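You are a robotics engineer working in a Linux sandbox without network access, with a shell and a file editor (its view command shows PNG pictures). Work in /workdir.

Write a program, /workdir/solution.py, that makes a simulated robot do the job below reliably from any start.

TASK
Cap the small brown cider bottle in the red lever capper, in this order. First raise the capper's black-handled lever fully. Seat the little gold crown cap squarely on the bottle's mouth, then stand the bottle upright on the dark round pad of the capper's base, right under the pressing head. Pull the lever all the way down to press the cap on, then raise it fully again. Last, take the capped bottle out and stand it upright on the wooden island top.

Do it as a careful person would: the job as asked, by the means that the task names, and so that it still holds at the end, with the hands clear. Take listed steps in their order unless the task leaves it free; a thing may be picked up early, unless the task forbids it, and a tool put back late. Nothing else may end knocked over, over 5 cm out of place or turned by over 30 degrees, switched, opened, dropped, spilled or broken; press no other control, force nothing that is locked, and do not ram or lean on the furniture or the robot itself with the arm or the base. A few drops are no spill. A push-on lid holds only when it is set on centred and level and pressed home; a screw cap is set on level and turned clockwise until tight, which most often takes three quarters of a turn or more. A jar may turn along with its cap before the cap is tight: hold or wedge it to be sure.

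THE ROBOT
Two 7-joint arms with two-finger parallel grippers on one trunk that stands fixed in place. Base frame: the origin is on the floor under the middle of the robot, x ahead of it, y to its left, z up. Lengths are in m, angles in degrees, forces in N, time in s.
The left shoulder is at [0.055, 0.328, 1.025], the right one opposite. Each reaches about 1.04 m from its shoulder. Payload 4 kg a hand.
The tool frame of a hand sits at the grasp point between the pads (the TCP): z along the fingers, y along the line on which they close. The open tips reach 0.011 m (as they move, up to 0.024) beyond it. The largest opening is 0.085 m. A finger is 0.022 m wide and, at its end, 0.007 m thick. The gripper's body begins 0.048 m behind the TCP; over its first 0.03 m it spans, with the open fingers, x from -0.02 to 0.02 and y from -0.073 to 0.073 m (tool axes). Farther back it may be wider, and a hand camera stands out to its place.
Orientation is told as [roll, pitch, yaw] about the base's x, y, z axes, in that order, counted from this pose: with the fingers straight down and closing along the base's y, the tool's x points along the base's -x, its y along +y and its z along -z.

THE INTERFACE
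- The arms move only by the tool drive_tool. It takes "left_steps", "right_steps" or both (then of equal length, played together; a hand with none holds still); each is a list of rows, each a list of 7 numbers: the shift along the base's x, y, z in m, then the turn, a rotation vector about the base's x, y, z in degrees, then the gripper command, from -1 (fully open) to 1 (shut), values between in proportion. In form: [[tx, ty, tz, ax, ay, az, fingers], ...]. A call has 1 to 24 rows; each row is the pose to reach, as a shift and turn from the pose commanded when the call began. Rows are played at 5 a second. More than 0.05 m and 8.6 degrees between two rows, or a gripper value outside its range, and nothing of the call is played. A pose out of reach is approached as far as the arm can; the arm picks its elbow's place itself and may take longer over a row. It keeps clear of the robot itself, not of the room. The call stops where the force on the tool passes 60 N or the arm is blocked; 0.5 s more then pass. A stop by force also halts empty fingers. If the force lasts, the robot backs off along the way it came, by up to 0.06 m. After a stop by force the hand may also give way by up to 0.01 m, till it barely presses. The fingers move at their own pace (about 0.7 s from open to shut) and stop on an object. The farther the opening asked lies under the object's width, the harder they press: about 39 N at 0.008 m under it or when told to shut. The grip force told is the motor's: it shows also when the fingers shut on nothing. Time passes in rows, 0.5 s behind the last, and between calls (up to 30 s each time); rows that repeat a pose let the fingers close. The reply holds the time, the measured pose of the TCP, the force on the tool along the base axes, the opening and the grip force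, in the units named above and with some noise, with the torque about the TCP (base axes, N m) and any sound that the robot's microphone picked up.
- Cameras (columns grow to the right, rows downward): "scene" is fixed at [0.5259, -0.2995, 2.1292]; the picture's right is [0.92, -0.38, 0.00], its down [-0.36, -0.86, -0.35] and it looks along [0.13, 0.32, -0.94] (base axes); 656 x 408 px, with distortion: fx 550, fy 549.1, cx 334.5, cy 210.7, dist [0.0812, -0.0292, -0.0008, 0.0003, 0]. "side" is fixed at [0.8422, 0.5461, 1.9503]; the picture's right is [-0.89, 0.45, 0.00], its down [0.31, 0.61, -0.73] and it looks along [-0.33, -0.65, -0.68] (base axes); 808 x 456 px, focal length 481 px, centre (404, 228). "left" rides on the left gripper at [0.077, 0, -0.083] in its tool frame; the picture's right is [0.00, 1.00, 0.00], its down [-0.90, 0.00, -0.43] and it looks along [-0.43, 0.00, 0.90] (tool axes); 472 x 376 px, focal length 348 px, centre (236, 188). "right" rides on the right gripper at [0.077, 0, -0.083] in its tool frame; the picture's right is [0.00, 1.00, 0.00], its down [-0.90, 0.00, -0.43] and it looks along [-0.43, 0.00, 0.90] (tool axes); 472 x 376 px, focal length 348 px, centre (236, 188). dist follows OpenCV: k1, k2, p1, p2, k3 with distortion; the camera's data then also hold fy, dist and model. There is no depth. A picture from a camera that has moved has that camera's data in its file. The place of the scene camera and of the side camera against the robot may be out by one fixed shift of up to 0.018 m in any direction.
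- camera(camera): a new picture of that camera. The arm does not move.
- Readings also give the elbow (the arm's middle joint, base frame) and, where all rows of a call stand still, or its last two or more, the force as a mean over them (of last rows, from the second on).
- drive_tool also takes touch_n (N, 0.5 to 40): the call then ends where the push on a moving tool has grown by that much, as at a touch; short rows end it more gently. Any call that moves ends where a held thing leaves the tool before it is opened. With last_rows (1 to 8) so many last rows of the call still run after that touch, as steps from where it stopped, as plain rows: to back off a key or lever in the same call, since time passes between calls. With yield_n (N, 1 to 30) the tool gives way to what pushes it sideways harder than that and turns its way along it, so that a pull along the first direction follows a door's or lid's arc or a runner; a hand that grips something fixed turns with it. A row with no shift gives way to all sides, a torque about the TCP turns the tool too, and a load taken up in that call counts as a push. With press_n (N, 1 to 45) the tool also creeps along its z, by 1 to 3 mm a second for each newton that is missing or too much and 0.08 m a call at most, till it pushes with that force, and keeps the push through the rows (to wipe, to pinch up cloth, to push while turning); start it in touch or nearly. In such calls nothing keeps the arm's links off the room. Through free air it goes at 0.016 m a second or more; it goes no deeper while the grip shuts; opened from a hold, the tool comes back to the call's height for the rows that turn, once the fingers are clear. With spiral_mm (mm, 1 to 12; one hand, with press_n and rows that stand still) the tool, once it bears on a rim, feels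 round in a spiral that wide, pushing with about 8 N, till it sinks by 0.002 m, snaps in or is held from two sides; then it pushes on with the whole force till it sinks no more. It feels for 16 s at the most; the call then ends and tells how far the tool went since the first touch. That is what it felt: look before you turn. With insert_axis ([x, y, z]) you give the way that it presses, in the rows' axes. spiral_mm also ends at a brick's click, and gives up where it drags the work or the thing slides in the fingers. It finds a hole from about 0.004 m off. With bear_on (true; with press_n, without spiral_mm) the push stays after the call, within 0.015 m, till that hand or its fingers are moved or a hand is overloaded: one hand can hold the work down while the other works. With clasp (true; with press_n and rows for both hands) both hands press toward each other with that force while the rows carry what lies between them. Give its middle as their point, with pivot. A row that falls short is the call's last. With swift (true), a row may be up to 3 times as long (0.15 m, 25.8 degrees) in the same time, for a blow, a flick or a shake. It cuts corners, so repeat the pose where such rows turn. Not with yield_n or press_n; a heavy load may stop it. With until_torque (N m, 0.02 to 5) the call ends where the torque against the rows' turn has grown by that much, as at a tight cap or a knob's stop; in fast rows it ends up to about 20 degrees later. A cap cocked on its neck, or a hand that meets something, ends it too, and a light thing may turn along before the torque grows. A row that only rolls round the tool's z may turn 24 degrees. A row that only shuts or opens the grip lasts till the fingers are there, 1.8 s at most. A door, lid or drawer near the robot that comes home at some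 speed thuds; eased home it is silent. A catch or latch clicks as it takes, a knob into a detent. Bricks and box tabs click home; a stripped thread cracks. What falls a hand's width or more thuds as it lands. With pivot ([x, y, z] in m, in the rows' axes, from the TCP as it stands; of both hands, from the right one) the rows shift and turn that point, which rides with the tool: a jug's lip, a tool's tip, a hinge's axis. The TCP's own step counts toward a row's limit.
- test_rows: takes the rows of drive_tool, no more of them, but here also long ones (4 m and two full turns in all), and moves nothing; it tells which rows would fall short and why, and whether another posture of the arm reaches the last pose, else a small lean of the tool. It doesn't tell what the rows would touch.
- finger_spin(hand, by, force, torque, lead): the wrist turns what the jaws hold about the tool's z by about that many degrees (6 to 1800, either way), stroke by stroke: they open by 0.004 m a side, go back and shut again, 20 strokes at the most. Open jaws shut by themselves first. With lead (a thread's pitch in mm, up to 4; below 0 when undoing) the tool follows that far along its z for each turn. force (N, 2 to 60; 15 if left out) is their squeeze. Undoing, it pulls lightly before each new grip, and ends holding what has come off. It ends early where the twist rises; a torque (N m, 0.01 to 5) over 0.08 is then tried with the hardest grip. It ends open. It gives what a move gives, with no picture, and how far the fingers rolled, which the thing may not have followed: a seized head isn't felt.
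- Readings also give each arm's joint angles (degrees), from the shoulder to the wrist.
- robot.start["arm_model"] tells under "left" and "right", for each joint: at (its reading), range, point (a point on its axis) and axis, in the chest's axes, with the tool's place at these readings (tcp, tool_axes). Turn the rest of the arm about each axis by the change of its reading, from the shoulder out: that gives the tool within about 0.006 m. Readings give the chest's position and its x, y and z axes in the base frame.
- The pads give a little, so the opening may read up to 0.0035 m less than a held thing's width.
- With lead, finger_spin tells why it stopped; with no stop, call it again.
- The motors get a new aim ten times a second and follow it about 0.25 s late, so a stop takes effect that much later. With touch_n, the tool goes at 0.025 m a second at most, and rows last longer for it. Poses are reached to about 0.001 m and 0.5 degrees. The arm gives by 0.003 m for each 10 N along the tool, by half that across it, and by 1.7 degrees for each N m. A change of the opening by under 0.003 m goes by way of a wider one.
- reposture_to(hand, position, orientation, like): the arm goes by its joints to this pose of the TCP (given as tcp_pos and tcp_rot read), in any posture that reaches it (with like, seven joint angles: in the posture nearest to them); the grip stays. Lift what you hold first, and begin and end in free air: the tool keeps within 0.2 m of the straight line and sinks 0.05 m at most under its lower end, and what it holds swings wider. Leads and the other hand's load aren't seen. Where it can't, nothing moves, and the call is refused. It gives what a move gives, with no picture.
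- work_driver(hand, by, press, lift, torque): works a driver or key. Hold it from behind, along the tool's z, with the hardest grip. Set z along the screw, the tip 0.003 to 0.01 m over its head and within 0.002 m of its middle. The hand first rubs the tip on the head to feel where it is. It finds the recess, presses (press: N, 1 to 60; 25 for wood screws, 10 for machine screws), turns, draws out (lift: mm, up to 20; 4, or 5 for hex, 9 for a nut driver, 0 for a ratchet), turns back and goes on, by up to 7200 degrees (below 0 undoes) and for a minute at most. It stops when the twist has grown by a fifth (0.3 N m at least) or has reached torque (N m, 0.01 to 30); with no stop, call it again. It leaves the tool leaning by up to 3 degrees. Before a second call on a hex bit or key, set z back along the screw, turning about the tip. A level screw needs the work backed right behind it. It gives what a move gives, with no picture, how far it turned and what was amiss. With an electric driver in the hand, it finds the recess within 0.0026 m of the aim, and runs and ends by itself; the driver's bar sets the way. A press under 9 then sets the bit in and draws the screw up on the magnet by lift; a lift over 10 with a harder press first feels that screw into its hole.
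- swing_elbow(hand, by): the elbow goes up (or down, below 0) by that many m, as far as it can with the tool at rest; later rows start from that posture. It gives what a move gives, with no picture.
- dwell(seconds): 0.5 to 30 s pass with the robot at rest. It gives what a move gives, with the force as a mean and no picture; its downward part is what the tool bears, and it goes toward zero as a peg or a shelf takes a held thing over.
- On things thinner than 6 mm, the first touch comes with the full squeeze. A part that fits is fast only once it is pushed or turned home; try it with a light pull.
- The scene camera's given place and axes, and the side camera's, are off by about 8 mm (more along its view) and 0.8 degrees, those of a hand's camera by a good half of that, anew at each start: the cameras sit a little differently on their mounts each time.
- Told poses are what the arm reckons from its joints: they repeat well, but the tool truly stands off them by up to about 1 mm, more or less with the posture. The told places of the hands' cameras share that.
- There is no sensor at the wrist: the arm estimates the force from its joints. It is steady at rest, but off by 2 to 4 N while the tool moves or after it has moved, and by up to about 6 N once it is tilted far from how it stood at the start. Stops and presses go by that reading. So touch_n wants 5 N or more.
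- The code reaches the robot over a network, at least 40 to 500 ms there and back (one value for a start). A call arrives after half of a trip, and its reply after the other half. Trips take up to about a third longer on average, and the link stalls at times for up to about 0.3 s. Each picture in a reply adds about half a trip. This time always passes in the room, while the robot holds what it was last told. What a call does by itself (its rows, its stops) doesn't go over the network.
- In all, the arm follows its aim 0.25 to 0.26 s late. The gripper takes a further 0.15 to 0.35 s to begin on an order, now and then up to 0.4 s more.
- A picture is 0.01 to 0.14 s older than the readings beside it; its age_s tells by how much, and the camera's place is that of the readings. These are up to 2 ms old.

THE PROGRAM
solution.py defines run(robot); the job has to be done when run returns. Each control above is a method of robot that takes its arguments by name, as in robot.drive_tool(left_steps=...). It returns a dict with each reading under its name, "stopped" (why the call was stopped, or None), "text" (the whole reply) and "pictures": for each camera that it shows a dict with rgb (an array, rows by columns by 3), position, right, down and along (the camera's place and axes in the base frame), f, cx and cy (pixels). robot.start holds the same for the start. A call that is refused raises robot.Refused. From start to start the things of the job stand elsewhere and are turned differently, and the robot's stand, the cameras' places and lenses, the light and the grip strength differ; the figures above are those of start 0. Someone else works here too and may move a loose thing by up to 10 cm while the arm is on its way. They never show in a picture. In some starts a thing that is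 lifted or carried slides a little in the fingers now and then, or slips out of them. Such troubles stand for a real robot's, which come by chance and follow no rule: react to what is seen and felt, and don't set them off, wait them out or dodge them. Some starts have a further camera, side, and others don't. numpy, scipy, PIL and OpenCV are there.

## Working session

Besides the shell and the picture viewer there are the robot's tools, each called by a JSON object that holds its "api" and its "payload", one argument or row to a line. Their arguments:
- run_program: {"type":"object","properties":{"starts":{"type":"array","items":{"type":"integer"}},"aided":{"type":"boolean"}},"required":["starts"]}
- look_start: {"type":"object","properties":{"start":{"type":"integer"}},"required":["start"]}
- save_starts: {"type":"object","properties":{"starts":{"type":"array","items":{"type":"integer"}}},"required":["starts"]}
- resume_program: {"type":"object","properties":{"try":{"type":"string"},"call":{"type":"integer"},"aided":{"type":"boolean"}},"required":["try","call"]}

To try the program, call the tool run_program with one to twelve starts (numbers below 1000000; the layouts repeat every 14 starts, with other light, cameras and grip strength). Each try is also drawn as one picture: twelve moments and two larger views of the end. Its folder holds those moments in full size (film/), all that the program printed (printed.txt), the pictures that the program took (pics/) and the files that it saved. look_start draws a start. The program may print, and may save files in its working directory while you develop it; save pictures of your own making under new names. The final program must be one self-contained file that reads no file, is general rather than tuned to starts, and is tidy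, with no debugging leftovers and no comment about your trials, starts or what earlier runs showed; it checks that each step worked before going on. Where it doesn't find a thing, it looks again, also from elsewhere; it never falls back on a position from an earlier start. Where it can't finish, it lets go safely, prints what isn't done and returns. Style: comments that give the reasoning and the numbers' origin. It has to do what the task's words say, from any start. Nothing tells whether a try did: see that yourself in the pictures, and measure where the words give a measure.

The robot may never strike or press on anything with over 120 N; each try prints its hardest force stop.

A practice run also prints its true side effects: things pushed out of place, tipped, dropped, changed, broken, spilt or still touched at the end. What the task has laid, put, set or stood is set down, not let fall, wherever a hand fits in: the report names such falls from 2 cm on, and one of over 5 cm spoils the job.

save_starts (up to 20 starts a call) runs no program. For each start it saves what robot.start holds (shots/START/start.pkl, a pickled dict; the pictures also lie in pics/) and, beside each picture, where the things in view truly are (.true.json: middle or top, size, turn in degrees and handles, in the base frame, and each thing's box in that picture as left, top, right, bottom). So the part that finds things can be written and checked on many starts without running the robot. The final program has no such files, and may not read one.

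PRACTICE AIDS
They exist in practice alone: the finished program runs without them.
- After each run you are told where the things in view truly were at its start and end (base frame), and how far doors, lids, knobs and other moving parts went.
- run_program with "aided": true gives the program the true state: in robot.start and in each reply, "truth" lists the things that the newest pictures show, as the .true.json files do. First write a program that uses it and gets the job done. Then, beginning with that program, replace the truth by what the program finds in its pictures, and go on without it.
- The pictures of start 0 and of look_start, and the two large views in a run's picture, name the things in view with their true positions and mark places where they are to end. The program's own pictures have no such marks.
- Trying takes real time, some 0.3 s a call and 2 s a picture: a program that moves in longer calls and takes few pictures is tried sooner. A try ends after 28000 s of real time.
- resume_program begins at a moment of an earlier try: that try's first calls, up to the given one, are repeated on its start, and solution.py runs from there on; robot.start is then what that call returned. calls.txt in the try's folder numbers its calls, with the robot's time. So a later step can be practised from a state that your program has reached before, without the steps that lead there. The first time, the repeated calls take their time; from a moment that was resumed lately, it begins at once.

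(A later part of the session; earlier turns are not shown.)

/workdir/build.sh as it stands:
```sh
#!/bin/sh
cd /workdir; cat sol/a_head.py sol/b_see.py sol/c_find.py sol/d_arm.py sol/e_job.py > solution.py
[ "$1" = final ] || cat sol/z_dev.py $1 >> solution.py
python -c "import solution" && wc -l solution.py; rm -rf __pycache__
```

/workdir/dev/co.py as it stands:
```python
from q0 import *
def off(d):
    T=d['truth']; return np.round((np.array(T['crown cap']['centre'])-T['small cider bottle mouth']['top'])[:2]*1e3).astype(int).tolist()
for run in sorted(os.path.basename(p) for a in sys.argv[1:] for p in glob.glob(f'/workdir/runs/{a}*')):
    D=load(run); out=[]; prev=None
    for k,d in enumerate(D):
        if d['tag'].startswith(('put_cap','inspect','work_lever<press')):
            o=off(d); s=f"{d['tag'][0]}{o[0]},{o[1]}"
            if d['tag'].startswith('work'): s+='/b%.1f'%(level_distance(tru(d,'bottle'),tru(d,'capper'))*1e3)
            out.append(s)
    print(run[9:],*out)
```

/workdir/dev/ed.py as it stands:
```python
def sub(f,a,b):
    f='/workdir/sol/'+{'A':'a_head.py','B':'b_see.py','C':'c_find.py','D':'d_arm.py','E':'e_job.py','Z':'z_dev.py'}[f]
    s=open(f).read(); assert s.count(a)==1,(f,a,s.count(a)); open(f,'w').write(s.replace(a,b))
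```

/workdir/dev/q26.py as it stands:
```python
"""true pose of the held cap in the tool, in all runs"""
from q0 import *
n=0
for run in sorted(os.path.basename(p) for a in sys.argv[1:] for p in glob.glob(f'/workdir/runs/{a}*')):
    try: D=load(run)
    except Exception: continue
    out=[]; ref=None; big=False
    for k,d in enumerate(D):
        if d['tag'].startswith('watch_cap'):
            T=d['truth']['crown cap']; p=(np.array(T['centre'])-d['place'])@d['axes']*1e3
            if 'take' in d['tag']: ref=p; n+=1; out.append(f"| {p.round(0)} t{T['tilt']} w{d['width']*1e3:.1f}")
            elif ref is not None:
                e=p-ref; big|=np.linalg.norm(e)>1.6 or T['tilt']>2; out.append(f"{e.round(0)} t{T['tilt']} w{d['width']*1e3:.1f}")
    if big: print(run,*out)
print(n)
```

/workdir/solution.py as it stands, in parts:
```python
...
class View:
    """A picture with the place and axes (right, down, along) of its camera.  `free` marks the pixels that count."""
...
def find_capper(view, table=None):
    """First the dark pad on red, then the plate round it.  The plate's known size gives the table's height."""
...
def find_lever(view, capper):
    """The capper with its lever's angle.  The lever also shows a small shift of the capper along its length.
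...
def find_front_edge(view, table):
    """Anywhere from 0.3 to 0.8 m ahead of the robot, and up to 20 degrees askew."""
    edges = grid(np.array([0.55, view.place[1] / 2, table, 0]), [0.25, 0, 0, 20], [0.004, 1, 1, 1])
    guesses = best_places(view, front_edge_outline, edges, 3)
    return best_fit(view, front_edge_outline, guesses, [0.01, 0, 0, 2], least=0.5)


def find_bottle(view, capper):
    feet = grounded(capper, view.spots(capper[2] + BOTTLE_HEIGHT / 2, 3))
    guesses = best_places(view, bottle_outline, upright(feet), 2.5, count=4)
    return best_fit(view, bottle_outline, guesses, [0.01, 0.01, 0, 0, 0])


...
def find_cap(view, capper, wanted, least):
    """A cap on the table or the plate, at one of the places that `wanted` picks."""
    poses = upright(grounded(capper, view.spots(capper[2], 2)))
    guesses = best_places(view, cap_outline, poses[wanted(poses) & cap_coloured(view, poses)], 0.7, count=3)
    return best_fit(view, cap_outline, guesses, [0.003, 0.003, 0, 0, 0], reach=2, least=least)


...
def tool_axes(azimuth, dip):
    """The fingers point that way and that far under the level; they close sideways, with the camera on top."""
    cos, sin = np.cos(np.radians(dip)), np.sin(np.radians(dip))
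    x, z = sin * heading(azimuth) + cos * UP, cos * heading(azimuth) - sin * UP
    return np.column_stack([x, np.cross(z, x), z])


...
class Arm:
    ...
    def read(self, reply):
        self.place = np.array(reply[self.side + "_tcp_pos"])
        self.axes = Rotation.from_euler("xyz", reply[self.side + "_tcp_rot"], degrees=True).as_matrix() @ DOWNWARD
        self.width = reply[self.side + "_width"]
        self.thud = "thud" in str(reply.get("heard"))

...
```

{"api": "run_program", "payload": {
  "starts": [339,310,344,345,346,347],
  "aided": true
}}

```text
start 339: the program ran to its end; ended at 261 s after 173 calls; force stops 0; side effects: none; picture: runs/030_start339/film.png
truly, at the start (base frame, m): bottle capper lever middle [0.802, -0.033, 1.13], turned to 10.0 degrees (shut -88.0, open 10.0); crown cap middle [0.619, 0.015, 0.863], turned -151.0 degrees; small cider bottle mouth top [0.578, 0.247, 1.1], turned -179.0 degrees; small cider bottle middle [0.578, 0.247, 0.98], turned -179.0 degrees; bottle capper bottle stand top [0.802, -0.11, 0.88], turned -180.0 degrees; bottling island top [0.6, 0.0, 0.86], turned 90.0 degrees
truly, at the end (base frame, m): bottle capper lever middle [0.802, -0.188, 1.325], turned to -88.0 degrees (shut -88.0, open 10.0); crown cap middle [0.607, 0.251, 1.103], turned -147.0 degrees; small cider bottle mouth top [0.607, 0.251, 1.1], turned -180.0 degrees; small cider bottle middle [0.607, 0.251, 0.98], turned -180.0 degrees; bottle capper bottle stand top [0.802, -0.11, 0.88], turned -180.0 degrees; bottling island top [0.6, 0.0, 0.86], turned 90.0 degrees
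truly, parts that move: bottle capper lever turns from -88 (shut) to 10 (open) degrees: 10 at the start, -88 to 10 on the way, -88 at the end; cider vat tap turns from 0 (shut) to 60 (open) degrees: 0 at the start, 0 to 0 on the way, 0 at the end; bottling island middle top drawer slides from 0 (shut) to 190 (open) mm: 0 at the start, 0 to 0 on the way, 0 at the end; cider vat lid turns from 0 (shut) to 100 (open) degrees: -0 at the start, -0 to -0 on the way, -0 at the end; bottling island left top drawer slides from 0 (shut) to 190 (open) mm: 0 at the start, 0 to 0 on the way, 0 at the end; bottling island right top drawer slides from 0 (shut) to 190 (open) mm: -0 at the start, -0 to -0 on the way, -0 at the end; cherry stoner stone drawer slides from 0 (shut) to 75 (open) mm: 0 at the start, 0 to 0 on the way, 0 at the end; cherry stoner plunger slides from 0 (shut) to 62 (open) mm: -0 at the start, -0 to -0 on the way, -0 at the end

start 310: the program ran to its end; ended at 230 s after 178 calls; force stops 0; side effects: none; picture: runs/030_start310/film.png
truly, at the start (base frame, m): bottle capper lever middle [0.73, -0.067, 1.13], turned to 10.0 degrees (shut -88.0, open 10.0); crown cap middle [0.555, 0.019, 0.863], turned 104.0 degrees; small cider bottle mouth top [0.572, 0.194, 1.1], turned 91.0 degrees; small cider bottle middle [0.572, 0.194, 0.98], turned 91.0 degrees; bottle capper bottle stand top [0.73, -0.144, 0.88], turned -180.0 degrees; bottling island top [0.6, 0.0, 0.86], turned 90.0 degrees
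truly, at the end (base frame, m): bottle capper lever middle [0.73, -0.222, 1.325], turned to -88.0 degrees (shut -88.0, open 10.0); crown cap middle [0.607, 0.197, 1.103], turned 96.0 degrees; small cider bottle mouth top [0.606, 0.197, 1.1], turned 89.0 degrees; small cider bottle middle [0.606, 0.197, 0.98], turned 89.0 degrees; bottle capper bottle stand top [0.73, -0.144, 0.88], turned 180.0 degrees; bottling island top [0.6, 0.0, 0.86], turned 90.0 degrees
truly, parts that move: bottle capper lever turns from -88 (shut) to 10 (open) degrees: 10 at the start, -88 to 10 on the way, -88 at the end; cider vat tap turns from 0 (shut) to 60 (open) degrees: 0 at the start, 0 to 0 on the way, 0 at the end; bottling island middle top drawer slides from 0 (shut) to 190 (open) mm: 0 at the start, 0 to 0 on the way, 0 at the end; cider vat lid turns from 0 (shut) to 100 (open) degrees: -0 at the start, -0 to -0 on the way, -0 at the end; bottling island middle middle drawer slides from 0 (shut) to 190 (open) mm: 0 at the start, 0 to 0 on the way, 0 at the end; bottling island right top drawer slides from 0 (shut) to 190 (open) mm: -0 at the start, -0 to -0 on the way, -0 at the end

start 344: the program ran to its end; ended at 235 s after 168 calls; force stops 0; side effects: none; picture: runs/030_start344/film.png
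truly, at the start (base frame, m): bottle capper lever middle [0.767, -0.033, 1.13], turned to 10.0 degrees (shut -88.0, open 10.0); crown cap middle [0.564, -0.035, 0.863], turned -65.0 degrees; small cider bottle mouth top [0.596, 0.182, 1.1], turned -47.0 degrees; small cider bottle middle [0.596, 0.182, 0.98], turned -47.0 degrees; bottle capper bottle stand top [0.767, -0.11, 0.88], turned -180.0 degrees; bottling island top [0.6, 0.0, 0.86], turned 90.0 degrees
truly, at the end (base frame, m): bottle capper lever middle [0.767, -0.188, 1.325], turned to -88.0 degrees (shut -88.0, open 10.0); crown cap middle [0.606, 0.183, 1.103], turned -47.0 degrees; small cider bottle mouth top [0.606, 0.184, 1.1], turned -47.0 degrees; small cider bottle middle [0.606, 0.184, 0.98], turned -47.0 degrees; bottle capper bottle stand top [0.767, -0.11, 0.88], turned -180.0 degrees; bottling island top [0.6, 0.0, 0.86], turned 90.0 degrees
truly, parts that move: bottle capper lever turns from -88 (shut) to 10 (open) degrees: 10 at the start, -88 to 10 on the way, -88 at the end; cider vat tap turns from 0 (shut) to 60 (open) degrees: 0 at the start, 0 to 0 on the way, 0 at the end; bottling island middle top drawer slides from 0 (shut) to 190 (open) mm: 0 at the start, 0 to 0 on the way, 0 at the end; cider vat lid turns from 0 (shut) to 100 (open) degrees: -0 at the start, -0 to -0 on the way, -0 at the end; bottling island right top drawer slides from 0 (shut) to 190 (open) mm: -0 at the start, -0 to -0 on the way, -0 at the end; bottling island middle middle drawer slides from 0 (shut) to 190 (open) mm: 0 at the start, 0 to 0 on the way, 0 at the end

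start 345: the program ran to its end; ended at 248 s after 175 calls; force stops 0; side effects: none; picture: runs/030_start345/film.png
truly, at the start (base frame, m): bottle capper lever middle [0.678, -0.033, 1.13], turned to 10.0 degrees (shut -88.0, open 10.0); crown cap middle [0.552, -0.003, 0.863], turned -67.0 degrees; small cider bottle mouth top [0.595, 0.257, 1.1], turned 102.0 degrees; small cider bottle middle [0.595, 0.257, 0.98], turned 102.0 degrees; bottle capper bottle stand top [0.678, -0.11, 0.88], turned -180.0 degrees; bottling island top [0.6, 0.0, 0.86], turned 90.0 degrees; cider vat tap middle [0.812, 0.28, 1.055], turned to 0.0 degrees (shut 0.0, open 60.0)
truly, at the end (base frame, m): bottle capper lever middle [0.678, -0.188, 1.325], turned to -88.0 degrees (shut -88.0, open 10.0); crown cap middle [0.608, 0.26, 1.103], turned -39.0 degrees; small cider bottle mouth top [0.608, 0.26, 1.1], turned 102.0 degrees; small cider bottle middle [0.608, 0.26, 0.98], turned 102.0 degrees; bottle capper bottle stand top [0.678, -0.11, 0.88], turned 180.0 degrees; bottling island top [0.6, 0.0, 0.86], turned 90.0 degrees
truly, parts that move: bottle capper lever turns from -88 (shut) to 10 (open) degrees: 10 at the start, -88 to 10 on the way, -88 at the end; cider vat tap turns from 0 (shut) to 60 (open) degrees: 0 at the start, 0 to 0 on the way, 0 at the end; bottling island middle top drawer slides from 0 (shut) to 190 (open) mm: 0 at the start, 0 to 0 on the way, 0 at the end; cider vat lid turns from 0 (shut) to 100 (open) degrees: -0 at the start, -0 to -0 on the way, -0 at the end; bottling island left top drawer slides from 0 (shut) to 190 (open) mm: 0 at the start, 0 to 0 on the way, 0 at the end; bottling island right top drawer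 slides from 0 (shut) to 190 (open) mm: -0 at the start, -0 to -0 on the way, -0 at the end; honey extractor honey gate turns from 0 (shut) to 70 (open) degrees: 0 at the start, 0 to 0 on the way, 0 at the end

start 346: the program ran to its end; ended at 222 s after 169 calls; force stops 0; side effects: none; picture: runs/030_start346/film.png
truly, at the start (base frame, m): bottle capper lever middle [0.73, -0.145, 1.13], turned to 10.0 degrees (shut -88.0, open 10.0); crown cap middle [0.63, -0.107, 0.863], turned 84.0 degrees; small cider bottle mouth top [0.631, 0.13, 1.1], turned -45.0 degrees; small cider bottle middle [0.631, 0.13, 0.98], turned -45.0 degrees; bottle capper bottle stand top [0.73, -0.222, 0.88], turned -180.0 degrees; bottling island top [0.6, -0.05, 0.86], turned 90.0 degrees; bottle capper middle [0.73, -0.152, 1.017], turned -180.0 degrees
truly, at the end (base frame, m): bottle capper lever middle [0.73, -0.3, 1.325], turned to -88.0 degrees (shut -88.0, open 10.0); crown cap middle [0.608, 0.132, 1.103], turned 100.0 degrees; small cider bottle mouth top [0.608, 0.132, 1.1], turned -41.0 degrees; small cider bottle middle [0.608, 0.132, 0.98], turned -41.0 degrees; bottle capper bottle stand top [0.73, -0.222, 0.88], turned -180.0 degrees; bottling island top [0.6, -0.05, 0.86], turned 90.0 degrees
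truly, parts that move: bottle capper lever turns from -88 (shut) to 10 (open) degrees: 10 at the start, -88 to 10 on the way, -88 at the end; cider vat tap turns from 0 (shut) to 60 (open) degrees: 0 at the start, 0 to 0 on the way, 0 at the end; bottling island middle top drawer slides from 0 (shut) to 190 (open) mm: 0 at the start, 0 to 0 on the way, 0 at the end; cider vat lid turns from 0 (shut) to 100 (open) degrees: -0 at the start, -0 to -0 on the way, -0 at the end; bottling island right top drawer slides from 0 (shut) to 190 (open) mm: -0 at the start, -0 to -0 on the way, -0 at the end; bottling island middle middle drawer slides from 0 (shut) to 190 (open) mm: 0 at the start, 0 to 0 on the way, 0 at the end; cherry stoner stone drawer slides from 0 (shut) to 75 (open) mm: 0 at the start, 0 to 0 on the way, 0 at the end

start 347: the program ran to its end; ended at 237 s after 173 calls; force stops 0; side effects: none; picture: runs/030_start347/film.png
truly, at the start (base frame, m): bottle capper lever middle [0.697, -0.033, 1.13], turned to 10.0 degrees (shut -88.0, open 10.0); crown cap middle [0.548, -0.03, 0.863], turned 145.0 degrees; small cider bottle mouth top [0.593, 0.256, 1.1], turned -102.0 degrees; small cider bottle middle [0.593, 0.256, 0.98], turned -102.0 degrees; bottle capper bottle stand top [0.697, -0.11, 0.88], turned -180.0 degrees; bottling island top [0.6, 0.0, 0.86], turned 90.0 degrees
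truly, at the end (base frame, m): bottle capper lever middle [0.697, -0.188, 1.325], turned to -88.0 degrees (shut -88.0, open 10.0); crown cap middle [0.608, 0.257, 1.103], turned 175.0 degrees; small cider bottle mouth top [0.608, 0.257, 1.1], turned -103.0 degrees; small cider bottle middle [0.608, 0.257, 0.98], turned -103.0 degrees; bottle capper bottle stand top [0.697, -0.11, 0.88], turned 180.0 degrees; bottling island top [0.6, 0.0, 0.86], turned 90.0 degrees
truly, parts that move: bottle capper lever turns from -88 (shut) to 10 (open) degrees: 10 at the start, -88 to 10 on the way, -88 at the end; cider vat tap turns from 0 (shut) to 60 (open) degrees: 0 at the start, 0 to 0 on the way, 0 at the end; bottling island middle top drawer slides from 0 (shut) to 190 (open) mm: 0 at the start, 0 to 0 on the way, 0 at the end; cider vat lid turns from 0 (shut) to 100 (open) degrees: -0 at the start, -0 to -0 on the way, -0 at the end; bottling island right top drawer slides from 0 (shut) to 190 (open) mm: -0 at the start, -0 to -0 on the way, -0 at the end; bottling island middle middle drawer slides from 0 (shut) to 190 (open) mm: 0 at the start, 0 to 0 on the way, 0 at the end; bottling island left top drawer slides from 0 (shut) to 190 (open) mm: 0 at the start, 0 to 0 on the way, 0 at the end
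```

```bash
cd /workdir; for r in runs/030*; do echo $r; grep -E "find_flats|take_cap" $r/log.txt | grep -v PIC | tail -14 | awk '{print $1,$4,$5,$6,$7,$8,"F",$10,$11,$12,"w",$14}' | cut -c1-140; done | head -100; cd dev; python q26.py 030; python co.py 030
```

```text
runs/030_start310
#40 take_cap<seat_cap [0.5501 0.0209 0.8848] F F 1.1, 1.4] w w J
#41 take_cap<seat_cap [0.5502 0.0211 0.8855] F F 0.8, 0.0] w w J
#43 take_cap<seat_cap [0.5504 0.021 0.8857] F F 0.0, 0.3] w w J
#44 find_flats<take_cap [0.5504 0.021 0.8857] F F 0.2, 0.3] w w J
#45 find_flats<take_cap [0.55 0.0205 0.8862] F F -0.4, 1.2] w w J
#46 find_flats<take_cap [0.5498 0.0201 0.8864] F F 1.8, -0.4] w w J
#47 find_flats<take_cap [0.5498 0.0201 0.8864] F F 1.6, -0.6] w w J
#48 find_flats<take_cap [0.5506 0.0213 0.8862] F F 1.4, 1.0] w w J
#49 find_flats<take_cap [0.5505 0.0212 0.8862] F F 0.2, 1.2] w w J
#50 find_flats<take_cap [0.5505 0.0212 0.8862] F F -0.1, 1.1] w w J
#51 find_flats<take_cap [0.5492 0.0184 0.8858] F F 1.5, -0.8] w w J
#52 find_flats<take_cap [0.5494 0.0185 0.8857] F F -1.3, -0.8] w w J
#53 take_cap<seat_cap [0.5497 0.019 0.9062] F F -0.6, -1.3] w w J
#55 take_cap<seat_cap [0.4666 0.0546 1.1812] F F 1.3, -0.2] w w J
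runs/030_start339
#32 take_cap<seat_cap [0.6144 0.0185 1.0334] F F 1.2, 1.7] w w J
#34 take_cap<seat_cap [0.6142 0.0181 0.9333] F F 0.9, 0.5] w w J
#36 take_cap<seat_cap [0.6145 0.0167 0.8925] F F 0.4, 2.1] w w J
#37 take_cap<seat_cap [0.6146 0.0173 0.8873] F F 1.7, 0.3] w w J
#38 take_cap<seat_cap [0.6147 0.0173 0.8845] F F 1.1, 1.4] w w J
#39 take_cap<seat_cap [0.6147 0.0172 0.8844] F F 2.0, 5.4] w w J
#40 take_cap<seat_cap [0.6147 0.0172 0.8845] F F 1.2, 3.2] w w J
#41 take_cap<seat_cap [0.6147 0.0173 0.8845] F F 1.0, 1.9] w w J
#43 take_cap<seat_cap [0.6149 0.0172 0.8857] F F 1.3, 2.2] w w J
#44 find_flats<take_cap [0.6142 0.0176 0.885 ] F [0.9, 1.3, 0.4] w 0.04
#45 find_flats<take_cap [0.6137 0.0162 0.8858] F F 2.2, 1.6] w w J
#46 find_flats<take_cap [0.614 0.0161 0.8857] F F 1.6, 3.0] w w J
#47 take_cap<seat_cap [0.614 0.0157 0.9057] F F 0.7, 0.0] w w J
#49 take_cap<seat_cap [0.531 0.0481 1.181 ] F [-0.7, 1.4, 1.5] w 0.0301
runs/030_start344
#29 seek_cap<take_cap [0.4993 0.0199 1.211 ] F [1.5, 1.1, 2.4] w 0.0852
#31 take_cap<seat_cap [0.4795 0.0062 1.1801] F F 2.1, 1.1] w w J
#32 take_cap<seat_cap [ 0.5597 -0.0305 1.0338] F [2.9, 2.7, 1.9] w 0.0405
#34 take_cap<seat_cap [ 0.5596 -0.0323 0.9331] F [2.6, 1.6, 2.4] w 0.0405
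#36 take_cap<seat_cap [ 0.5594 -0.0327 0.8933] F [3.9, 1.1, 1.3] w 0.0405
#37 take_cap<seat_cap [ 0.5595 -0.0325 0.8878] F [2.8, 2.3, 1.6] w 0.0405
#38 take_cap<seat_cap [ 0.5595 -0.0323 0.8847] F [3.0, 2.7, 1.9] w 0.0405
#39 take_cap<seat_cap [ 0.5598 -0.0326 0.8846] F [1.2, 2.7, 5.5] w 0.0405
#40 take_cap<seat_cap [ 0.5598 -0.0326 0.8847] F [2.1, 1.3, 1.2] w 0.0405
#41 take_cap<seat_cap [ 0.5597 -0.0325 0.8855] F [1.9, 0.2, 1.3] w 0.0405
#43 take_cap<seat_cap [ 0.5598 -0.0325 0.8857] F [1.5, 0.2, 0.6] w 0.0299
#44 take_cap<seat_cap [ 0.5594 -0.0324 0.9062] F [1.9, 1.3, 1.4] w 0.0299
#46 take_cap<seat_cap [0.4795 0.0038 1.1794] F F 0.1, 0.7] w w J
runs/030_start345
#37 take_cap<seat_cap [ 5.479e-01 -8.000e-04 8.898e-01] F [1.3, -0.1, -0.8] w 0.0404
#38 take_cap<seat_cap [ 0.5485 -0.0011 0.8875] F [0.3, 0.5, 0.1] w 0.0404
#39 take_cap<seat_cap [ 0.549 -0.0015 0.8865] F [-0.9, 0.8, 3.6] w 0.0408
#40 take_cap<seat_cap [ 0.5488 -0.0011 0.8866] F [0.8, 0.0, 0.7] w 0.0404
#41 take_cap<seat_cap [ 5.482e-01 -8.000e-04 8.875e-01] F [0.4, 0.1, -1.2] w 0.0404
#43 take_cap<seat_cap [ 0.548 -0.001 0.8878] F [-0.4, 0.8, -1.3] w 0.0304
#44 find_flats<take_cap [ 0.548 -0.001 0.8878] F [-0.2, 0.7, -1.4] w 0.04
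#45 find_flats<take_cap [ 0.5485 -0.0011 0.8871] F [-0.4, -0.8, -1.0] w 0.04
#46 find_flats<take_cap [ 0.5482 -0.0014 0.8877] F [0.2, -0.9, 1.3] w 0.0308
#47 find_flats<take_cap [ 0.5479 -0.0021 0.8872] F [-0.2, -0.7, -2.3] w 0.0404
#48 find_flats<take_cap [ 0.5484 -0.0012 0.8878] F [0.5, 0.2, -0.6] w 0.0404
#49 find_flats<take_cap [ 5.491e-01 -3.000e-04 8.880e-01] F [0.6, -0.2, 0.1] w 0.0296
#50 take_cap<seat_cap [ 5.485e-01 -2.000e-04 9.077e-01] F [0.0, 1.0, -0.3] w 0.0296
#52 take_cap<seat_cap [0.4669 0.0342 1.1808] F F 1.0, 0.6] w w J
runs/030_start346
#29 seek_cap<take_cap [0.5 0.0187 1.211 ] F [-1.7, 1.7, 1.1] w 0.0852
#31 take_cap<seat_cap [ 0.5479 -0.0672 1.1775] F [-2.0, 1.1, -0.6] w 0.0396
#32 take_cap<seat_cap [ 0.627 -0.1049 1.0308] F [-2.1, 1.0, -0.7] w 0.0396
#34 take_cap<seat_cap [ 0.6247 -0.105 0.9322] F [-2.4, 0.3, 0.1] w 0.0396
#36 take_cap<seat_cap [ 0.6244 -0.1053 0.8928] F [-4.0, 0.2, -1.2] w 0.0396
#37 take_cap<seat_cap [ 0.6247 -0.1057 0.8877] F [-1.9, 0.9, -0.4] w 0.0396
#38 take_cap<seat_cap [ 0.6248 -0.1058 0.885 F F [-1.1, -0.3, w w
#39 take_cap<seat_cap [ 0.6248 -0.106 0.8848] F [-1.7, -0.1, 3.1] w 0.0396
#40 take_cap<seat_cap [ 0.6249 -0.106 0.8849] F [-1.8, -0.2, 0.3] w 0.0396
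#41 take_cap<seat_cap [ 0.6247 -0.1059 0.8854] F [-1.9, 0.6, 0.4] w 0.0396
#43 take_cap<seat_cap [ 0.6249 -0.1061 0.886 F F [-1.8, 1.4, w w
#44 take_cap<seat_cap [ 0.6254 -0.1052 0.9059] F [-2.8, 1.3, 0.2] w 0.0296
#46 take_cap<seat_cap [ 0.5463 -0.0673 1.1776] F [-2.0, 1.1, -1.3] w 0.0296
runs/030_start347
#37 take_cap<seat_cap [ 0.5434 -0.0287 0.8869] F [-0.6, 2.4, 0.9] w 0.0403
#38 take_cap<seat_cap [ 0.5434 -0.0285 0.8843] F [-0.3, 2.6, 1.8] w 0.0403
#39 take_cap<seat_cap [ 0.5433 -0.0284 0.8842] F [-1.2, 3.8, 6.0] w 0.0409
#40 take_cap<seat_cap [ 0.5433 -0.0285 0.8843] F [-0.2, 2.5, 1.6] w 0.0403
#41 take_cap<seat_cap [ 0.5432 -0.0282 0.885 F F [-0.4, 2.5, w w
#43 take_cap<seat_cap [ 0.5433 -0.0284 0.8855] F [-0.2, 2.2, 0.7] w 0.0304
#44 find_flats<take_cap [ 0.5433 -0.0284 0.8854] F [-0.1, 2.4, 0.6] w 0.0399
#45 find_flats<take_cap [ 0.5434 -0.0286 0.8857] F [0.1, 2.2, 0.4] w 0.0399
#46 find_flats<take_cap [ 0.5432 -0.0289 0.8855] F [-0.2, 2.4, 0.2] w 0.0308
#47 find_flats<take_cap [ 0.5432 -0.0289 0.8855] F [-0.3, 2.5, 0.2] w 0.0403
#48 find_flats<take_cap [ 0.544 -0.0279 0.8852] F [-0.9, 0.8, 0.0] w 0.0403
#49 find_flats<take_cap [ 0.5435 -0.0274 0.8854] F [-0.7, 1.4, 0.4] w 0.0297
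#50 take_cap<seat_cap [ 0.5436 -0.0275 0.9048] F [-1.5, 1.7, 0.4] w 0.0297
#52 take_cap<seat_cap [0.4634 0.0095 1.1783] F F 0.4, -0.3] w w J
030_start310 | [-9. -0. 22.] t0 w29.7 [ 0. -0. -0.] t9 w29.7 [ 1. -0. -0.] t1 w29.7 [0. 0. 1.] t1 w29.7
030_start345 | [-12.   0.  22.] t0 w29.6 [ 1.  1. -0.] t0 w29.6 [0. 1. 0.] t0 w29.6 [0. 1. 1.] t0 w29.6
6
310 p0,0 i0,0 i0,1 w0,1/b1.4 w0,0/b1.4 i0,0 i1,0
339 p0,0 i0,0 i1,0 w1,0/b1.0 w1,0/b1.0 i1,0 i0,0
344 p0,0 i0,0 i0,0 w0,0/b2.8 w0,1/b1.4 i0,1 i0,-1
345 p0,0 i0,0 i0,0 w0,0/b0.0 w0,0/b0.0 i0,0 i0,0
346 p0,0 i0,0 i0,1 w0,1/b1.0 w0,0/b1.0 i0,0 i0,0
347 p0,0 i0,0 i0,0 w0,0/b1.0 w0,0/b1.0 i0,0 i0,0
```

```bash
cd /workdir; cat dev/faults.py
```

```text
# ---- fault injection (development only)
_LAY = {(599,-27):0,(564,-13):1,(555,19):2,(619,15):3,(621,-78):4,(577,-102):5,(605,65):6,(644,12):7,(564,-35):8,(552,-3):9,(630,-107):10,(548,-30):11,(590,53):12,(612,-103):13}
_F = dict(n=None, done=False)
def _fire(n):
    if _F['n'] == n and not _F['done']:
        _F['done'] = True; print('FAULT', n); _log('FAULT', n); return True
    return False
def _wrap(cls, name, before=None, after=None):
    f = getattr(cls, name)
    def g(self, *a, **k):
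        if before: before(self, *a, **k)
        r = f(self, *a, **k)
        if after: after(self, *a, **k)
        return r
    g.__name__ = name; setattr(cls, name, g)
def _td(self, h, d):
    if self.side == 'left' and self.load is not None:
        if _fire('off6'): self.shift(np.array([0.004, 0.0045, 0]))
        if _fire('off10'): self.shift(np.array([-0.003, -0.0095, 0]))
    if self.side == 'right' and _J[0].at_pad(self.load_pose()) and _fire('pad8'): self.shift(np.array([-0.005, 0.006, 0]))
_wrap(Arm, 'touch_down', _td)
def _drop(arm, w):
    o = arm.opening; arm.grip(w); arm.grip(o)
def _wc(self):
    if _fire('drop_low'): _drop(self.left, 0.04)
    if self.left.aim[2] > 1.1 and _fire('drop_high'): _drop(self.left, 0.04)
_wrap(Job, 'watch_cap', _wc)
def _pc(self):
    if _fire('bottle_before'): self.bottle = self.bottle + [0.03, -0.06, 0, 0, 0]
_wrap(Job, 'put_cap', _pc)
def _bp(self):
    if _fire('bottle_after'): self.bottle = self.bottle + [0.04, 0.05, 0, 0, 0]
    if _fire('capper'): self.capper = self.capper + [0.02, 0.025, 0, 0, 0]
_wrap(Job, 'bottle_to_pad', _bp)
def _rl(self):
    if _fire('bare'): self.capped = True
_wrap(Job, 'raise_lever', None, _rl)
def _bb(self, foot, azimuth, step=0.015):
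    a = self.right
    if step > 0.01 and level_distance(a.load_pose(), self.bottle) > 0.05 and plate_gap(self.capper, a.load_pose()) > 0.035:
        if _fire('tilt'):
            p = (a.aim, a.aim_axes); a.follow([(a.aim + 0.01 * UP, turn(np.radians(-22) * a.aim_axes[:, 1]) @ a.aim_axes)]); a.move(p)
        if _fire('release'): _drop(a, 0.066)
_wrap(Job, 'bring_bottle', _bb)
_cm = check_mouth
def check_mouth(view, bottle): return None if _F['n'] == 'giveup' else _cm(view, bottle)
_ch = check_held_cap
def check_held_cap(view, cap):
    if _fire('badgrip_low') or cap[2] > 1.0 and _fire('badgrip_high'): return None
    return _ch(view, cap)
_run2 = run
def run(robot):
    c = [t for t in robot.start['truth'] if t['name'] == 'crown cap'][0]['centre']
    lay = min(_LAY, key=lambda k: np.hypot(k[0] - 1e3 * c[0], k[1] - 1e3 * c[1]))
    _F['n'] = FAULTS.get(_LAY[lay]); _run2(robot)
```

```bash
cd /workdir; (cat dev/faults.py; echo "FAULTS={12:'off6',13:'off10',0:'off6',1:'drop_low',2:'badgrip_high',3:'pad8'}") > /tmp/f.py; ./build.sh /tmp/f.py; python -c "print([s%14 for s in range(348,354)])"
```

```text
1600 solution.py
[12, 13, 0, 1, 2, 3]
```

{"api": "run_program", "payload": {
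  "starts": [348,349,350,351,352,353],
  "aided": true
}}

```text
start 348: the program ran to its end; ended at 307 s after 204 calls; force stops 0; side effects: none; picture: runs/031_start348/film.png
truly, at the start (base frame, m): bottle capper lever middle [0.794, 0.017, 1.13], turned to 10.0 degrees (shut -88.0, open 10.0); crown cap middle [0.59, 0.053, 0.863], turned 54.0 degrees; small cider bottle mouth top [0.565, 0.261, 1.1], turned -2.0 degrees; small cider bottle middle [0.565, 0.261, 0.98], turned -2.0 degrees; bottle capper bottle stand top [0.794, -0.06, 0.88], turned -180.0 degrees; bottling island top [0.6, 0.05, 0.86], turned 90.0 degrees
truly, at the end (base frame, m): bottle capper lever middle [0.794, -0.138, 1.325], turned to -88.0 degrees (shut -88.0, open 10.0); crown cap middle [0.607, 0.262, 1.103], turned 66.0 degrees; small cider bottle mouth top [0.606, 0.262, 1.1], turned -3.0 degrees; small cider bottle middle [0.606, 0.262, 0.98], turned -3.0 degrees; bottle capper bottle stand top [0.794, -0.06, 0.88], turned -180.0 degrees; bottling island top [0.6, 0.05, 0.86], turned 90.0 degrees
truly, parts that move: bottle capper lever turns from -88 (shut) to 10 (open) degrees: 10 at the start, -88 to 10 on the way, -88 at the end; cider vat tap turns from 0 (shut) to 60 (open) degrees: 0 at the start, 0 to 0 on the way, 0 at the end; bottling island middle top drawer slides from 0 (shut) to 190 (open) mm: 0 at the start, 0 to 0 on the way, 0 at the end; cider vat lid turns from 0 (shut) to 100 (open) degrees: -0 at the start, -0 to -0 on the way, -0 at the end; bottling island right top drawer slides from 0 (shut) to 190 (open) mm: -0 at the start, -0 to -0 on the way, -0 at the end; bottling island middle middle drawer slides from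 0 (shut) to 190 (open) mm: 0 at the start, 0 to 0 on the way, 0 at the end; cherry stoner plunger slides from 0 (shut) to 62 (open) mm: -0 at the start, -0 to -0 on the way, -0 at the end; cherry stoner stone drawer slides from 0 (shut) to 75 (open) mm: 0 at the start, 0 to 0 on the way, 0 at the end
FAULT off6

start 349: the program ran to its end; ended at 244 s after 201 calls; force stops 0; side effects: none; picture: runs/031_start349/film.png
truly, at the start (base frame, m): bottle capper lever middle [0.73, -0.135, 1.13], turned to 10.0 degrees (shut -88.0, open 10.0); crown cap middle [0.612, -0.103, 0.863], turned -66.0 degrees; small cider bottle mouth top [0.569, 0.135, 1.1], turned -135.0 degrees; small cider bottle middle [0.569, 0.135, 0.98], turned -135.0 degrees; bottle capper bottle stand top [0.73, -0.212, 0.88], turned -180.0 degrees; bottling island top [0.6, -0.05, 0.86], turned 90.0 degrees
truly, at the end (base frame, m): bottle capper lever middle [0.73, -0.29, 1.325], turned to -88.0 degrees (shut -88.0, open 10.0); crown cap middle [0.607, 0.135, 1.103], turned -54.0 degrees; small cider bottle mouth top [0.607, 0.135, 1.1], turned -137.0 degrees; small cider bottle middle [0.607, 0.135, 0.98], turned -137.0 degrees; bottle capper bottle stand top [0.73, -0.212, 0.88], turned -180.0 degrees; bottling island top [0.6, -0.05, 0.86], turned 90.0 degrees
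truly, parts that move: bottle capper lever turns from -88 (shut) to 10 (open) degrees: 10 at the start, -88 to 10 on the way, -88 at the end; cider vat tap turns from 0 (shut) to 60 (open) degrees: 0 at the start, 0 to 0 on the way, 0 at the end; bottling island middle top drawer slides from 0 (shut) to 190 (open) mm: 0 at the start, 0 to 0 on the way, 0 at the end; cider vat lid turns from 0 (shut) to 100 (open) degrees: -0 at the start, -0 to -0 on the way, -0 at the end; bottling island right top drawer slides from 0 (shut) to 190 (open) mm: -0 at the start, -0 to -0 on the way, -0 at the end; bottling island middle middle drawer slides from 0 (shut) to 190 (open) mm: 0 at the start, 0 to 0 on the way, 0 at the end; cherry stoner stone drawer slides from 0 (shut) to 75 (open) mm: 0 at the start, 0 to 0 on the way, 0 at the end; cherry stoner plunger slides from 0 (shut) to 62 (open) mm: -0 at the start, -0 to -0 on the way, -0 at the end
FAULT off10

start 350: the program ran to its end; ended at 233 s after 200 calls; force stops 0; side effects: none; picture: runs/031_start350/film.png
truly, at the start (base frame, m): bottle capper lever middle [0.77, -0.033, 1.13], turned to 10.0 degrees (shut -88.0, open 10.0); crown cap middle [0.599, -0.027, 0.863], turned -116.0 degrees; small cider bottle mouth top [0.606, 0.166, 1.1], turned 10.0 degrees; small cider bottle middle [0.606, 0.166, 0.98], turned 10.0 degrees; bottle capper bottle stand top [0.77, -0.11, 0.88], turned -180.0 degrees; bottling island top [0.6, 0.0, 0.86], turned 90.0 degrees
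truly, at the end (base frame, m): bottle capper lever middle [0.77, -0.188, 1.325], turned to -88.0 degrees (shut -88.0, open 10.0); crown cap middle [0.606, 0.167, 1.103], turned -117.0 degrees; small cider bottle mouth top [0.607, 0.167, 1.1], turned 9.0 degrees; small cider bottle middle [0.607, 0.167, 0.98], turned 9.0 degrees; bottle capper bottle stand top [0.77, -0.11, 0.88], turned -180.0 degrees; bottling island top [0.6, 0.0, 0.86], turned 90.0 degrees
truly, parts that move: bottle capper lever turns from -88 (shut) to 10 (open) degrees: 10 at the start, -88 to 10 on the way, -88 at the end; cider vat tap turns from 0 (shut) to 60 (open) degrees: 0 at the start, 0 to 0 on the way, 0 at the end; bottling island middle top drawer slides from 0 (shut) to 190 (open) mm: 0 at the start, 0 to 0 on the way, 0 at the end; cider vat lid turns from 0 (shut) to 100 (open) degrees: -0 at the start, -0 to -0 on the way, -0 at the end; bottling island middle middle drawer slides from 0 (shut) to 190 (open) mm: 0 at the start, 0 to 0 on the way, 0 at the end; bottling island right top drawer slides from 0 (shut) to 190 (open) mm: -0 at the start, -0 to -0 on the way, -0 at the end; cherry stoner stone drawer slides from 0 (shut) to 75 (open) mm: 0 at the start, 0 to 0 on the way, 0 at the end; cherry stoner plunger slides from 0 (shut) to 62 (open) mm: -0 at the start, -0 to -0 on the way, -0 at the end
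FAULT off6

start 351: the program ran to its end; ended at 343 s after 202 calls; force stops 0; side effects: none; picture: runs/031_start351/film.png
truly, at the start (base frame, m): bottle capper lever middle [0.765, -0.033, 1.13], turned to 10.0 degrees (shut -88.0, open 10.0); crown cap middle [0.564, -0.013, 0.863], turned 150.0 degrees; small cider bottle mouth top [0.587, 0.242, 1.1], turned 86.0 degrees; small cider bottle middle [0.587, 0.242, 0.98], turned 86.0 degrees; bottle capper bottle stand top [0.765, -0.11, 0.88], turned -180.0 degrees; bottling island top [0.6, 0.0, 0.86], turned 90.0 degrees
truly, at the end (base frame, m): bottle capper lever middle [0.765, -0.188, 1.325], turned to -88.0 degrees (shut -88.0, open 10.0); crown cap middle [0.603, 0.246, 1.103], turned -177.0 degrees; small cider bottle mouth top [0.603, 0.246, 1.1], turned 88.0 degrees; small cider bottle middle [0.603, 0.246, 0.98], turned 88.0 degrees; bottle capper bottle stand top [0.765, -0.11, 0.88], turned -180.0 degrees; bottling island top [0.6, 0.0, 0.86], turned 90.0 degrees
truly, parts that move: bottle capper lever turns from -88 (shut) to 10 (open) degrees: 10 at the start, -88 to 10 on the way, -88 at the end; cider vat tap turns from 0 (shut) to 60 (open) degrees: 0 at the start, 0 to 0 on the way, 0 at the end; bottling island middle top drawer slides from 0 (shut) to 190 (open) mm: 0 at the start, 0 to 0 on the way, 0 at the end; cider vat lid turns from 0 (shut) to 100 (open) degrees: -0 at the start, -0 to -0 on the way, -0 at the end; bottling island right top drawer slides from 0 (shut) to 190 (open) mm: -0 at the start, -0 to -0 on the way, -0 at the end; bottling island middle middle drawer slides from 0 (shut) to 190 (open) mm: 0 at the start, 0 to 0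 on the way, 0 at the end; bottling island left top drawer slides from 0 (shut) to 190 (open) mm: 0 at the start, 0 to 0 on the way, 0 at the end
FAULT drop_low
Looking again: the cap is not in the fingers.

start 352: the program ran to its end; ended at 300 s after 230 calls; force stops 0; side effects: none; picture: runs/031_start352/film.png
truly, at the start (base frame, m): bottle capper lever middle [0.73, -0.067, 1.13], turned to 10.0 degrees (shut -88.0, open 10.0); crown cap middle [0.555, 0.019, 0.863], turned 104.0 degrees; small cider bottle mouth top [0.572, 0.194, 1.1], turned 91.0 degrees; small cider bottle middle [0.572, 0.194, 0.98], turned 91.0 degrees; bottle capper bottle stand top [0.73, -0.144, 0.88], turned -180.0 degrees; bottling island top [0.6, 0.0, 0.86], turned 90.0 degrees
truly, at the end (base frame, m): bottle capper lever middle [0.73, -0.222, 1.325], turned to -88.0 degrees (shut -88.0, open 10.0); crown cap middle [0.607, 0.193, 1.103], turned 86.0 degrees; small cider bottle mouth top [0.607, 0.193, 1.1], turned 86.0 degrees; small cider bottle middle [0.607, 0.193, 0.98], turned 86.0 degrees; bottle capper bottle stand top [0.73, -0.144, 0.88], turned -180.0 degrees; bottling island top [0.6, 0.0, 0.86], turned 90.0 degrees
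truly, parts that move: bottle capper lever turns from -88 (shut) to 10 (open) degrees: 10 at the start, -88 to 10 on the way, -88 at the end; cider vat tap turns from 0 (shut) to 60 (open) degrees: 0 at the start, 0 to 0 on the way, 0 at the end; bottling island middle top drawer slides from 0 (shut) to 190 (open) mm: 0 at the start, 0 to 0 on the way, 0 at the end; cider vat lid turns from 0 (shut) to 100 (open) degrees: -0 at the start, -0 to -0 on the way, -0 at the end; bottling island middle middle drawer slides from 0 (shut) to 190 (open) mm: 0 at the start, 0 to 0 on the way, 0 at the end; bottling island right top drawer slides from 0 (shut) to 190 (open) mm: -0 at the start, -0 to -0 on the way, -0 at the end
Looking again: the cap is not where it was.
FAULT badgrip_high
Looking again: the cap can't be made out in the fingers.

start 353: the program ran to its end; ended at 310 s after 211 calls; force stops 0; side effects: none; picture: runs/031_start353/film.png
truly, at the start (base frame, m): bottle capper lever middle [0.802, -0.033, 1.13], turned to 10.0 degrees (shut -88.0, open 10.0); crown cap middle [0.619, 0.015, 0.863], turned -151.0 degrees; small cider bottle mouth top [0.578, 0.247, 1.1], turned -179.0 degrees; small cider bottle middle [0.578, 0.247, 0.98], turned -179.0 degrees; bottle capper bottle stand top [0.802, -0.11, 0.88], turned -180.0 degrees; bottling island top [0.6, 0.0, 0.86], turned 90.0 degrees
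truly, at the end (base frame, m): bottle capper lever middle [0.802, -0.188, 1.325], turned to -88.0 degrees (shut -88.0, open 10.0); crown cap middle [0.605, 0.246, 1.103], turned -148.0 degrees; small cider bottle mouth top [0.606, 0.246, 1.1], turned 180.0 degrees; small cider bottle middle [0.606, 0.246, 0.98], turned 180.0 degrees; bottle capper bottle stand top [0.802, -0.11, 0.88], turned -180.0 degrees; bottling island top [0.6, 0.0, 0.86], turned 90.0 degrees
truly, parts that move: bottle capper lever turns from -88 (shut) to 10 (open) degrees: 10 at the start, -88 to 10 on the way, -88 at the end; cider vat tap turns from 0 (shut) to 60 (open) degrees: 0 at the start, 0 to 0 on the way, 0 at the end; bottling island middle top drawer slides from 0 (shut) to 190 (open) mm: 0 at the start, 0 to 0 on the way, 0 at the end; cider vat lid turns from 0 (shut) to 100 (open) degrees: -0 at the start, -0 to -0 on the way, -0 at the end; bottling island middle middle drawer slides from 0 (shut) to 190 (open) mm: 0 at the start, 0 to 0 on the way, 0 at the end; bottling island right top drawer slides from 0 (shut) to 190 (open) mm: -0 at the start, -0 to -0 on the way, -0 at the end; bottling island left top drawer slides from 0 (shut) to 190 (open) mm: 0 at the start, 0 to 0 on the way, 0 at the end; cherry stoner stone drawer slides from 0 (shut) to 75 (open) mm: 0 at the start, 0 to 0 on the way, 0 at the end
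FAULT pad8
```

```bash
cd /workdir; ./build.sh final; awk 'length>120' solution.py; grep -nE "pickle|open\(|truth|_log|debug|TODO|import " solution.py; python - <<'EOF'
import ast, re, collections
src=open('/workdir/solution.py').read(); t=ast.parse(src)
names=[n.name for n in ast.walk(t) if isinstance(n,(ast.FunctionDef,ast.ClassDef))]
for n in t.body:
    if isinstance(n,ast.Assign):
        names+=[x.id for x in ast.walk(n.targets[0]) if isinstance(x,ast.Name)]
print('unused:',[n for n in names if len(re.findall(r'\b'+n+r'\b',src))<2])
attrs=set(re.findall(r'self\.(\w+)',src)); print('attr once:',[a for a in attrs if len(re.findall(r'\b'+a+r'\b',src))<2])
import sys; sys.path.insert(0,'/workdir'); sys.dont_write_bytecode=True
import solution as s, numpy as np
v=s.View(dict(rgb=np.zeros((376,472,3),np.uint8),f=348,cx=236,cy=188),np.array([0.4,0,1.3]),s.tool_axes(0,50)@np.array([[0,-1,0],[1,0,0],[0,0,1.]]))
cap=np.array([0.7,0,0.86,0,0.])
for name,f in dict(cap=lambda:s.find_cap(v,cap,lambda p:np.zeros(len(p),bool),0.6),capper=lambda:s.find_capper(v),bottle=lambda:s.find_bottle(v,cap),lever=lambda:s.find_lever(v,cap),edge=lambda:s.find_front_edge(v,0.86)).items():
    try: print(name,f())
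    except Exception as e: print(name,'ERR',repr(e)[:200])
EOF
grep -niE "start[s ]|trial|earlier|runs? |tried|tries" solution.py | head -30
```

```text
1476 solution.py
10:import cv2
11:import numpy as np
12:from scipy.ndimage import gaussian_filter1d
13:from scipy.spatial.transform import Rotation
unused: []
attr once: []
cap ERR error("OpenCV(4.12.0) /io/opencv/modules/imgproc/src/imgwarp.cpp:1703: error: (-215:Assertion failed) !_map1.empty() in function 'remap'\n")
capper None
bottle None
lever None
edge None
127:# eye.  It returns a list of edges (points, shade), which run anticlockwise
187:            edges.append(straight(start * scale, end * scale, count, shade))
337:        """For each candidate, the share of its outline that runs along edges of the right shade.
554:    a level outline half fits that too.  So the fit also starts from such a lean each way.
708:        steps += [(start + share * shift, turn(share * rotation) @ start_axes) for share in shares]
849:        self.setbacks = self.seatings = self.pad_tries = 0
1043:        start = lever_angle_at(lever, self.right.aim)
1295:        return level_distance(self.bottle, self.capper) < 0.003 + 0.001 * self.pad_tries
1371:        arm, start = self.right, self.bottle[:3]
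1374:        first, last = start + front * self.at_pad(start), goal + front * self.at_pad(goal)
1375:        self.pad_tries += self.at_pad(goal)
```

```bash
cd /workdir/dev; cat > /tmp/e.py <<'EOF'
from ed import sub
sub('B', "(-(-len(flat) // 1024), 1024, 2)", "(1 + len(flat) // 1024, 1024, 2)")
EOF
PYTHONPATH=. python /tmp/e.py; cd ..; ./build.sh final; python - <<'EOF'
import sys; sys.path.insert(0,'/workdir'); sys.dont_write_bytecode=True
import solution as s, numpy as np
for dip in (50,-60):
  v=s.View(dict(rgb=np.zeros((376,472,3),np.uint8),f=348,cx=236,cy=188),np.array([0.4,0,1.3]),s.tool_axes(0,dip)@np.array([[0,-1,0],[1,0,0],[0,0,1.]]))
  cap=np.array([0.7,0,0.86,0,0.])
  for name,f in dict(cap=lambda:s.find_cap(v,cap,lambda p:np.zeros(len(p),bool),0.6),capper=lambda:s.find_capper(v),bottle=lambda:s.find_bottle(v,cap),lever=lambda:s.find_lever(v,cap),edge=lambda:s.find_front_edge(v,0.86)).items():
    try: print(name,f(),end='; ')
    except Exception as e: print(name,'ERR',repr(e)[:200])
EOF
md5sum solution.py
```

```text
1476 solution.py
cap None; capper None; bottle None; lever None; edge None; cap None; capper None; bottle None; lever None; edge None; f496793b9a48b740941c490411109e7d  solution.py
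```

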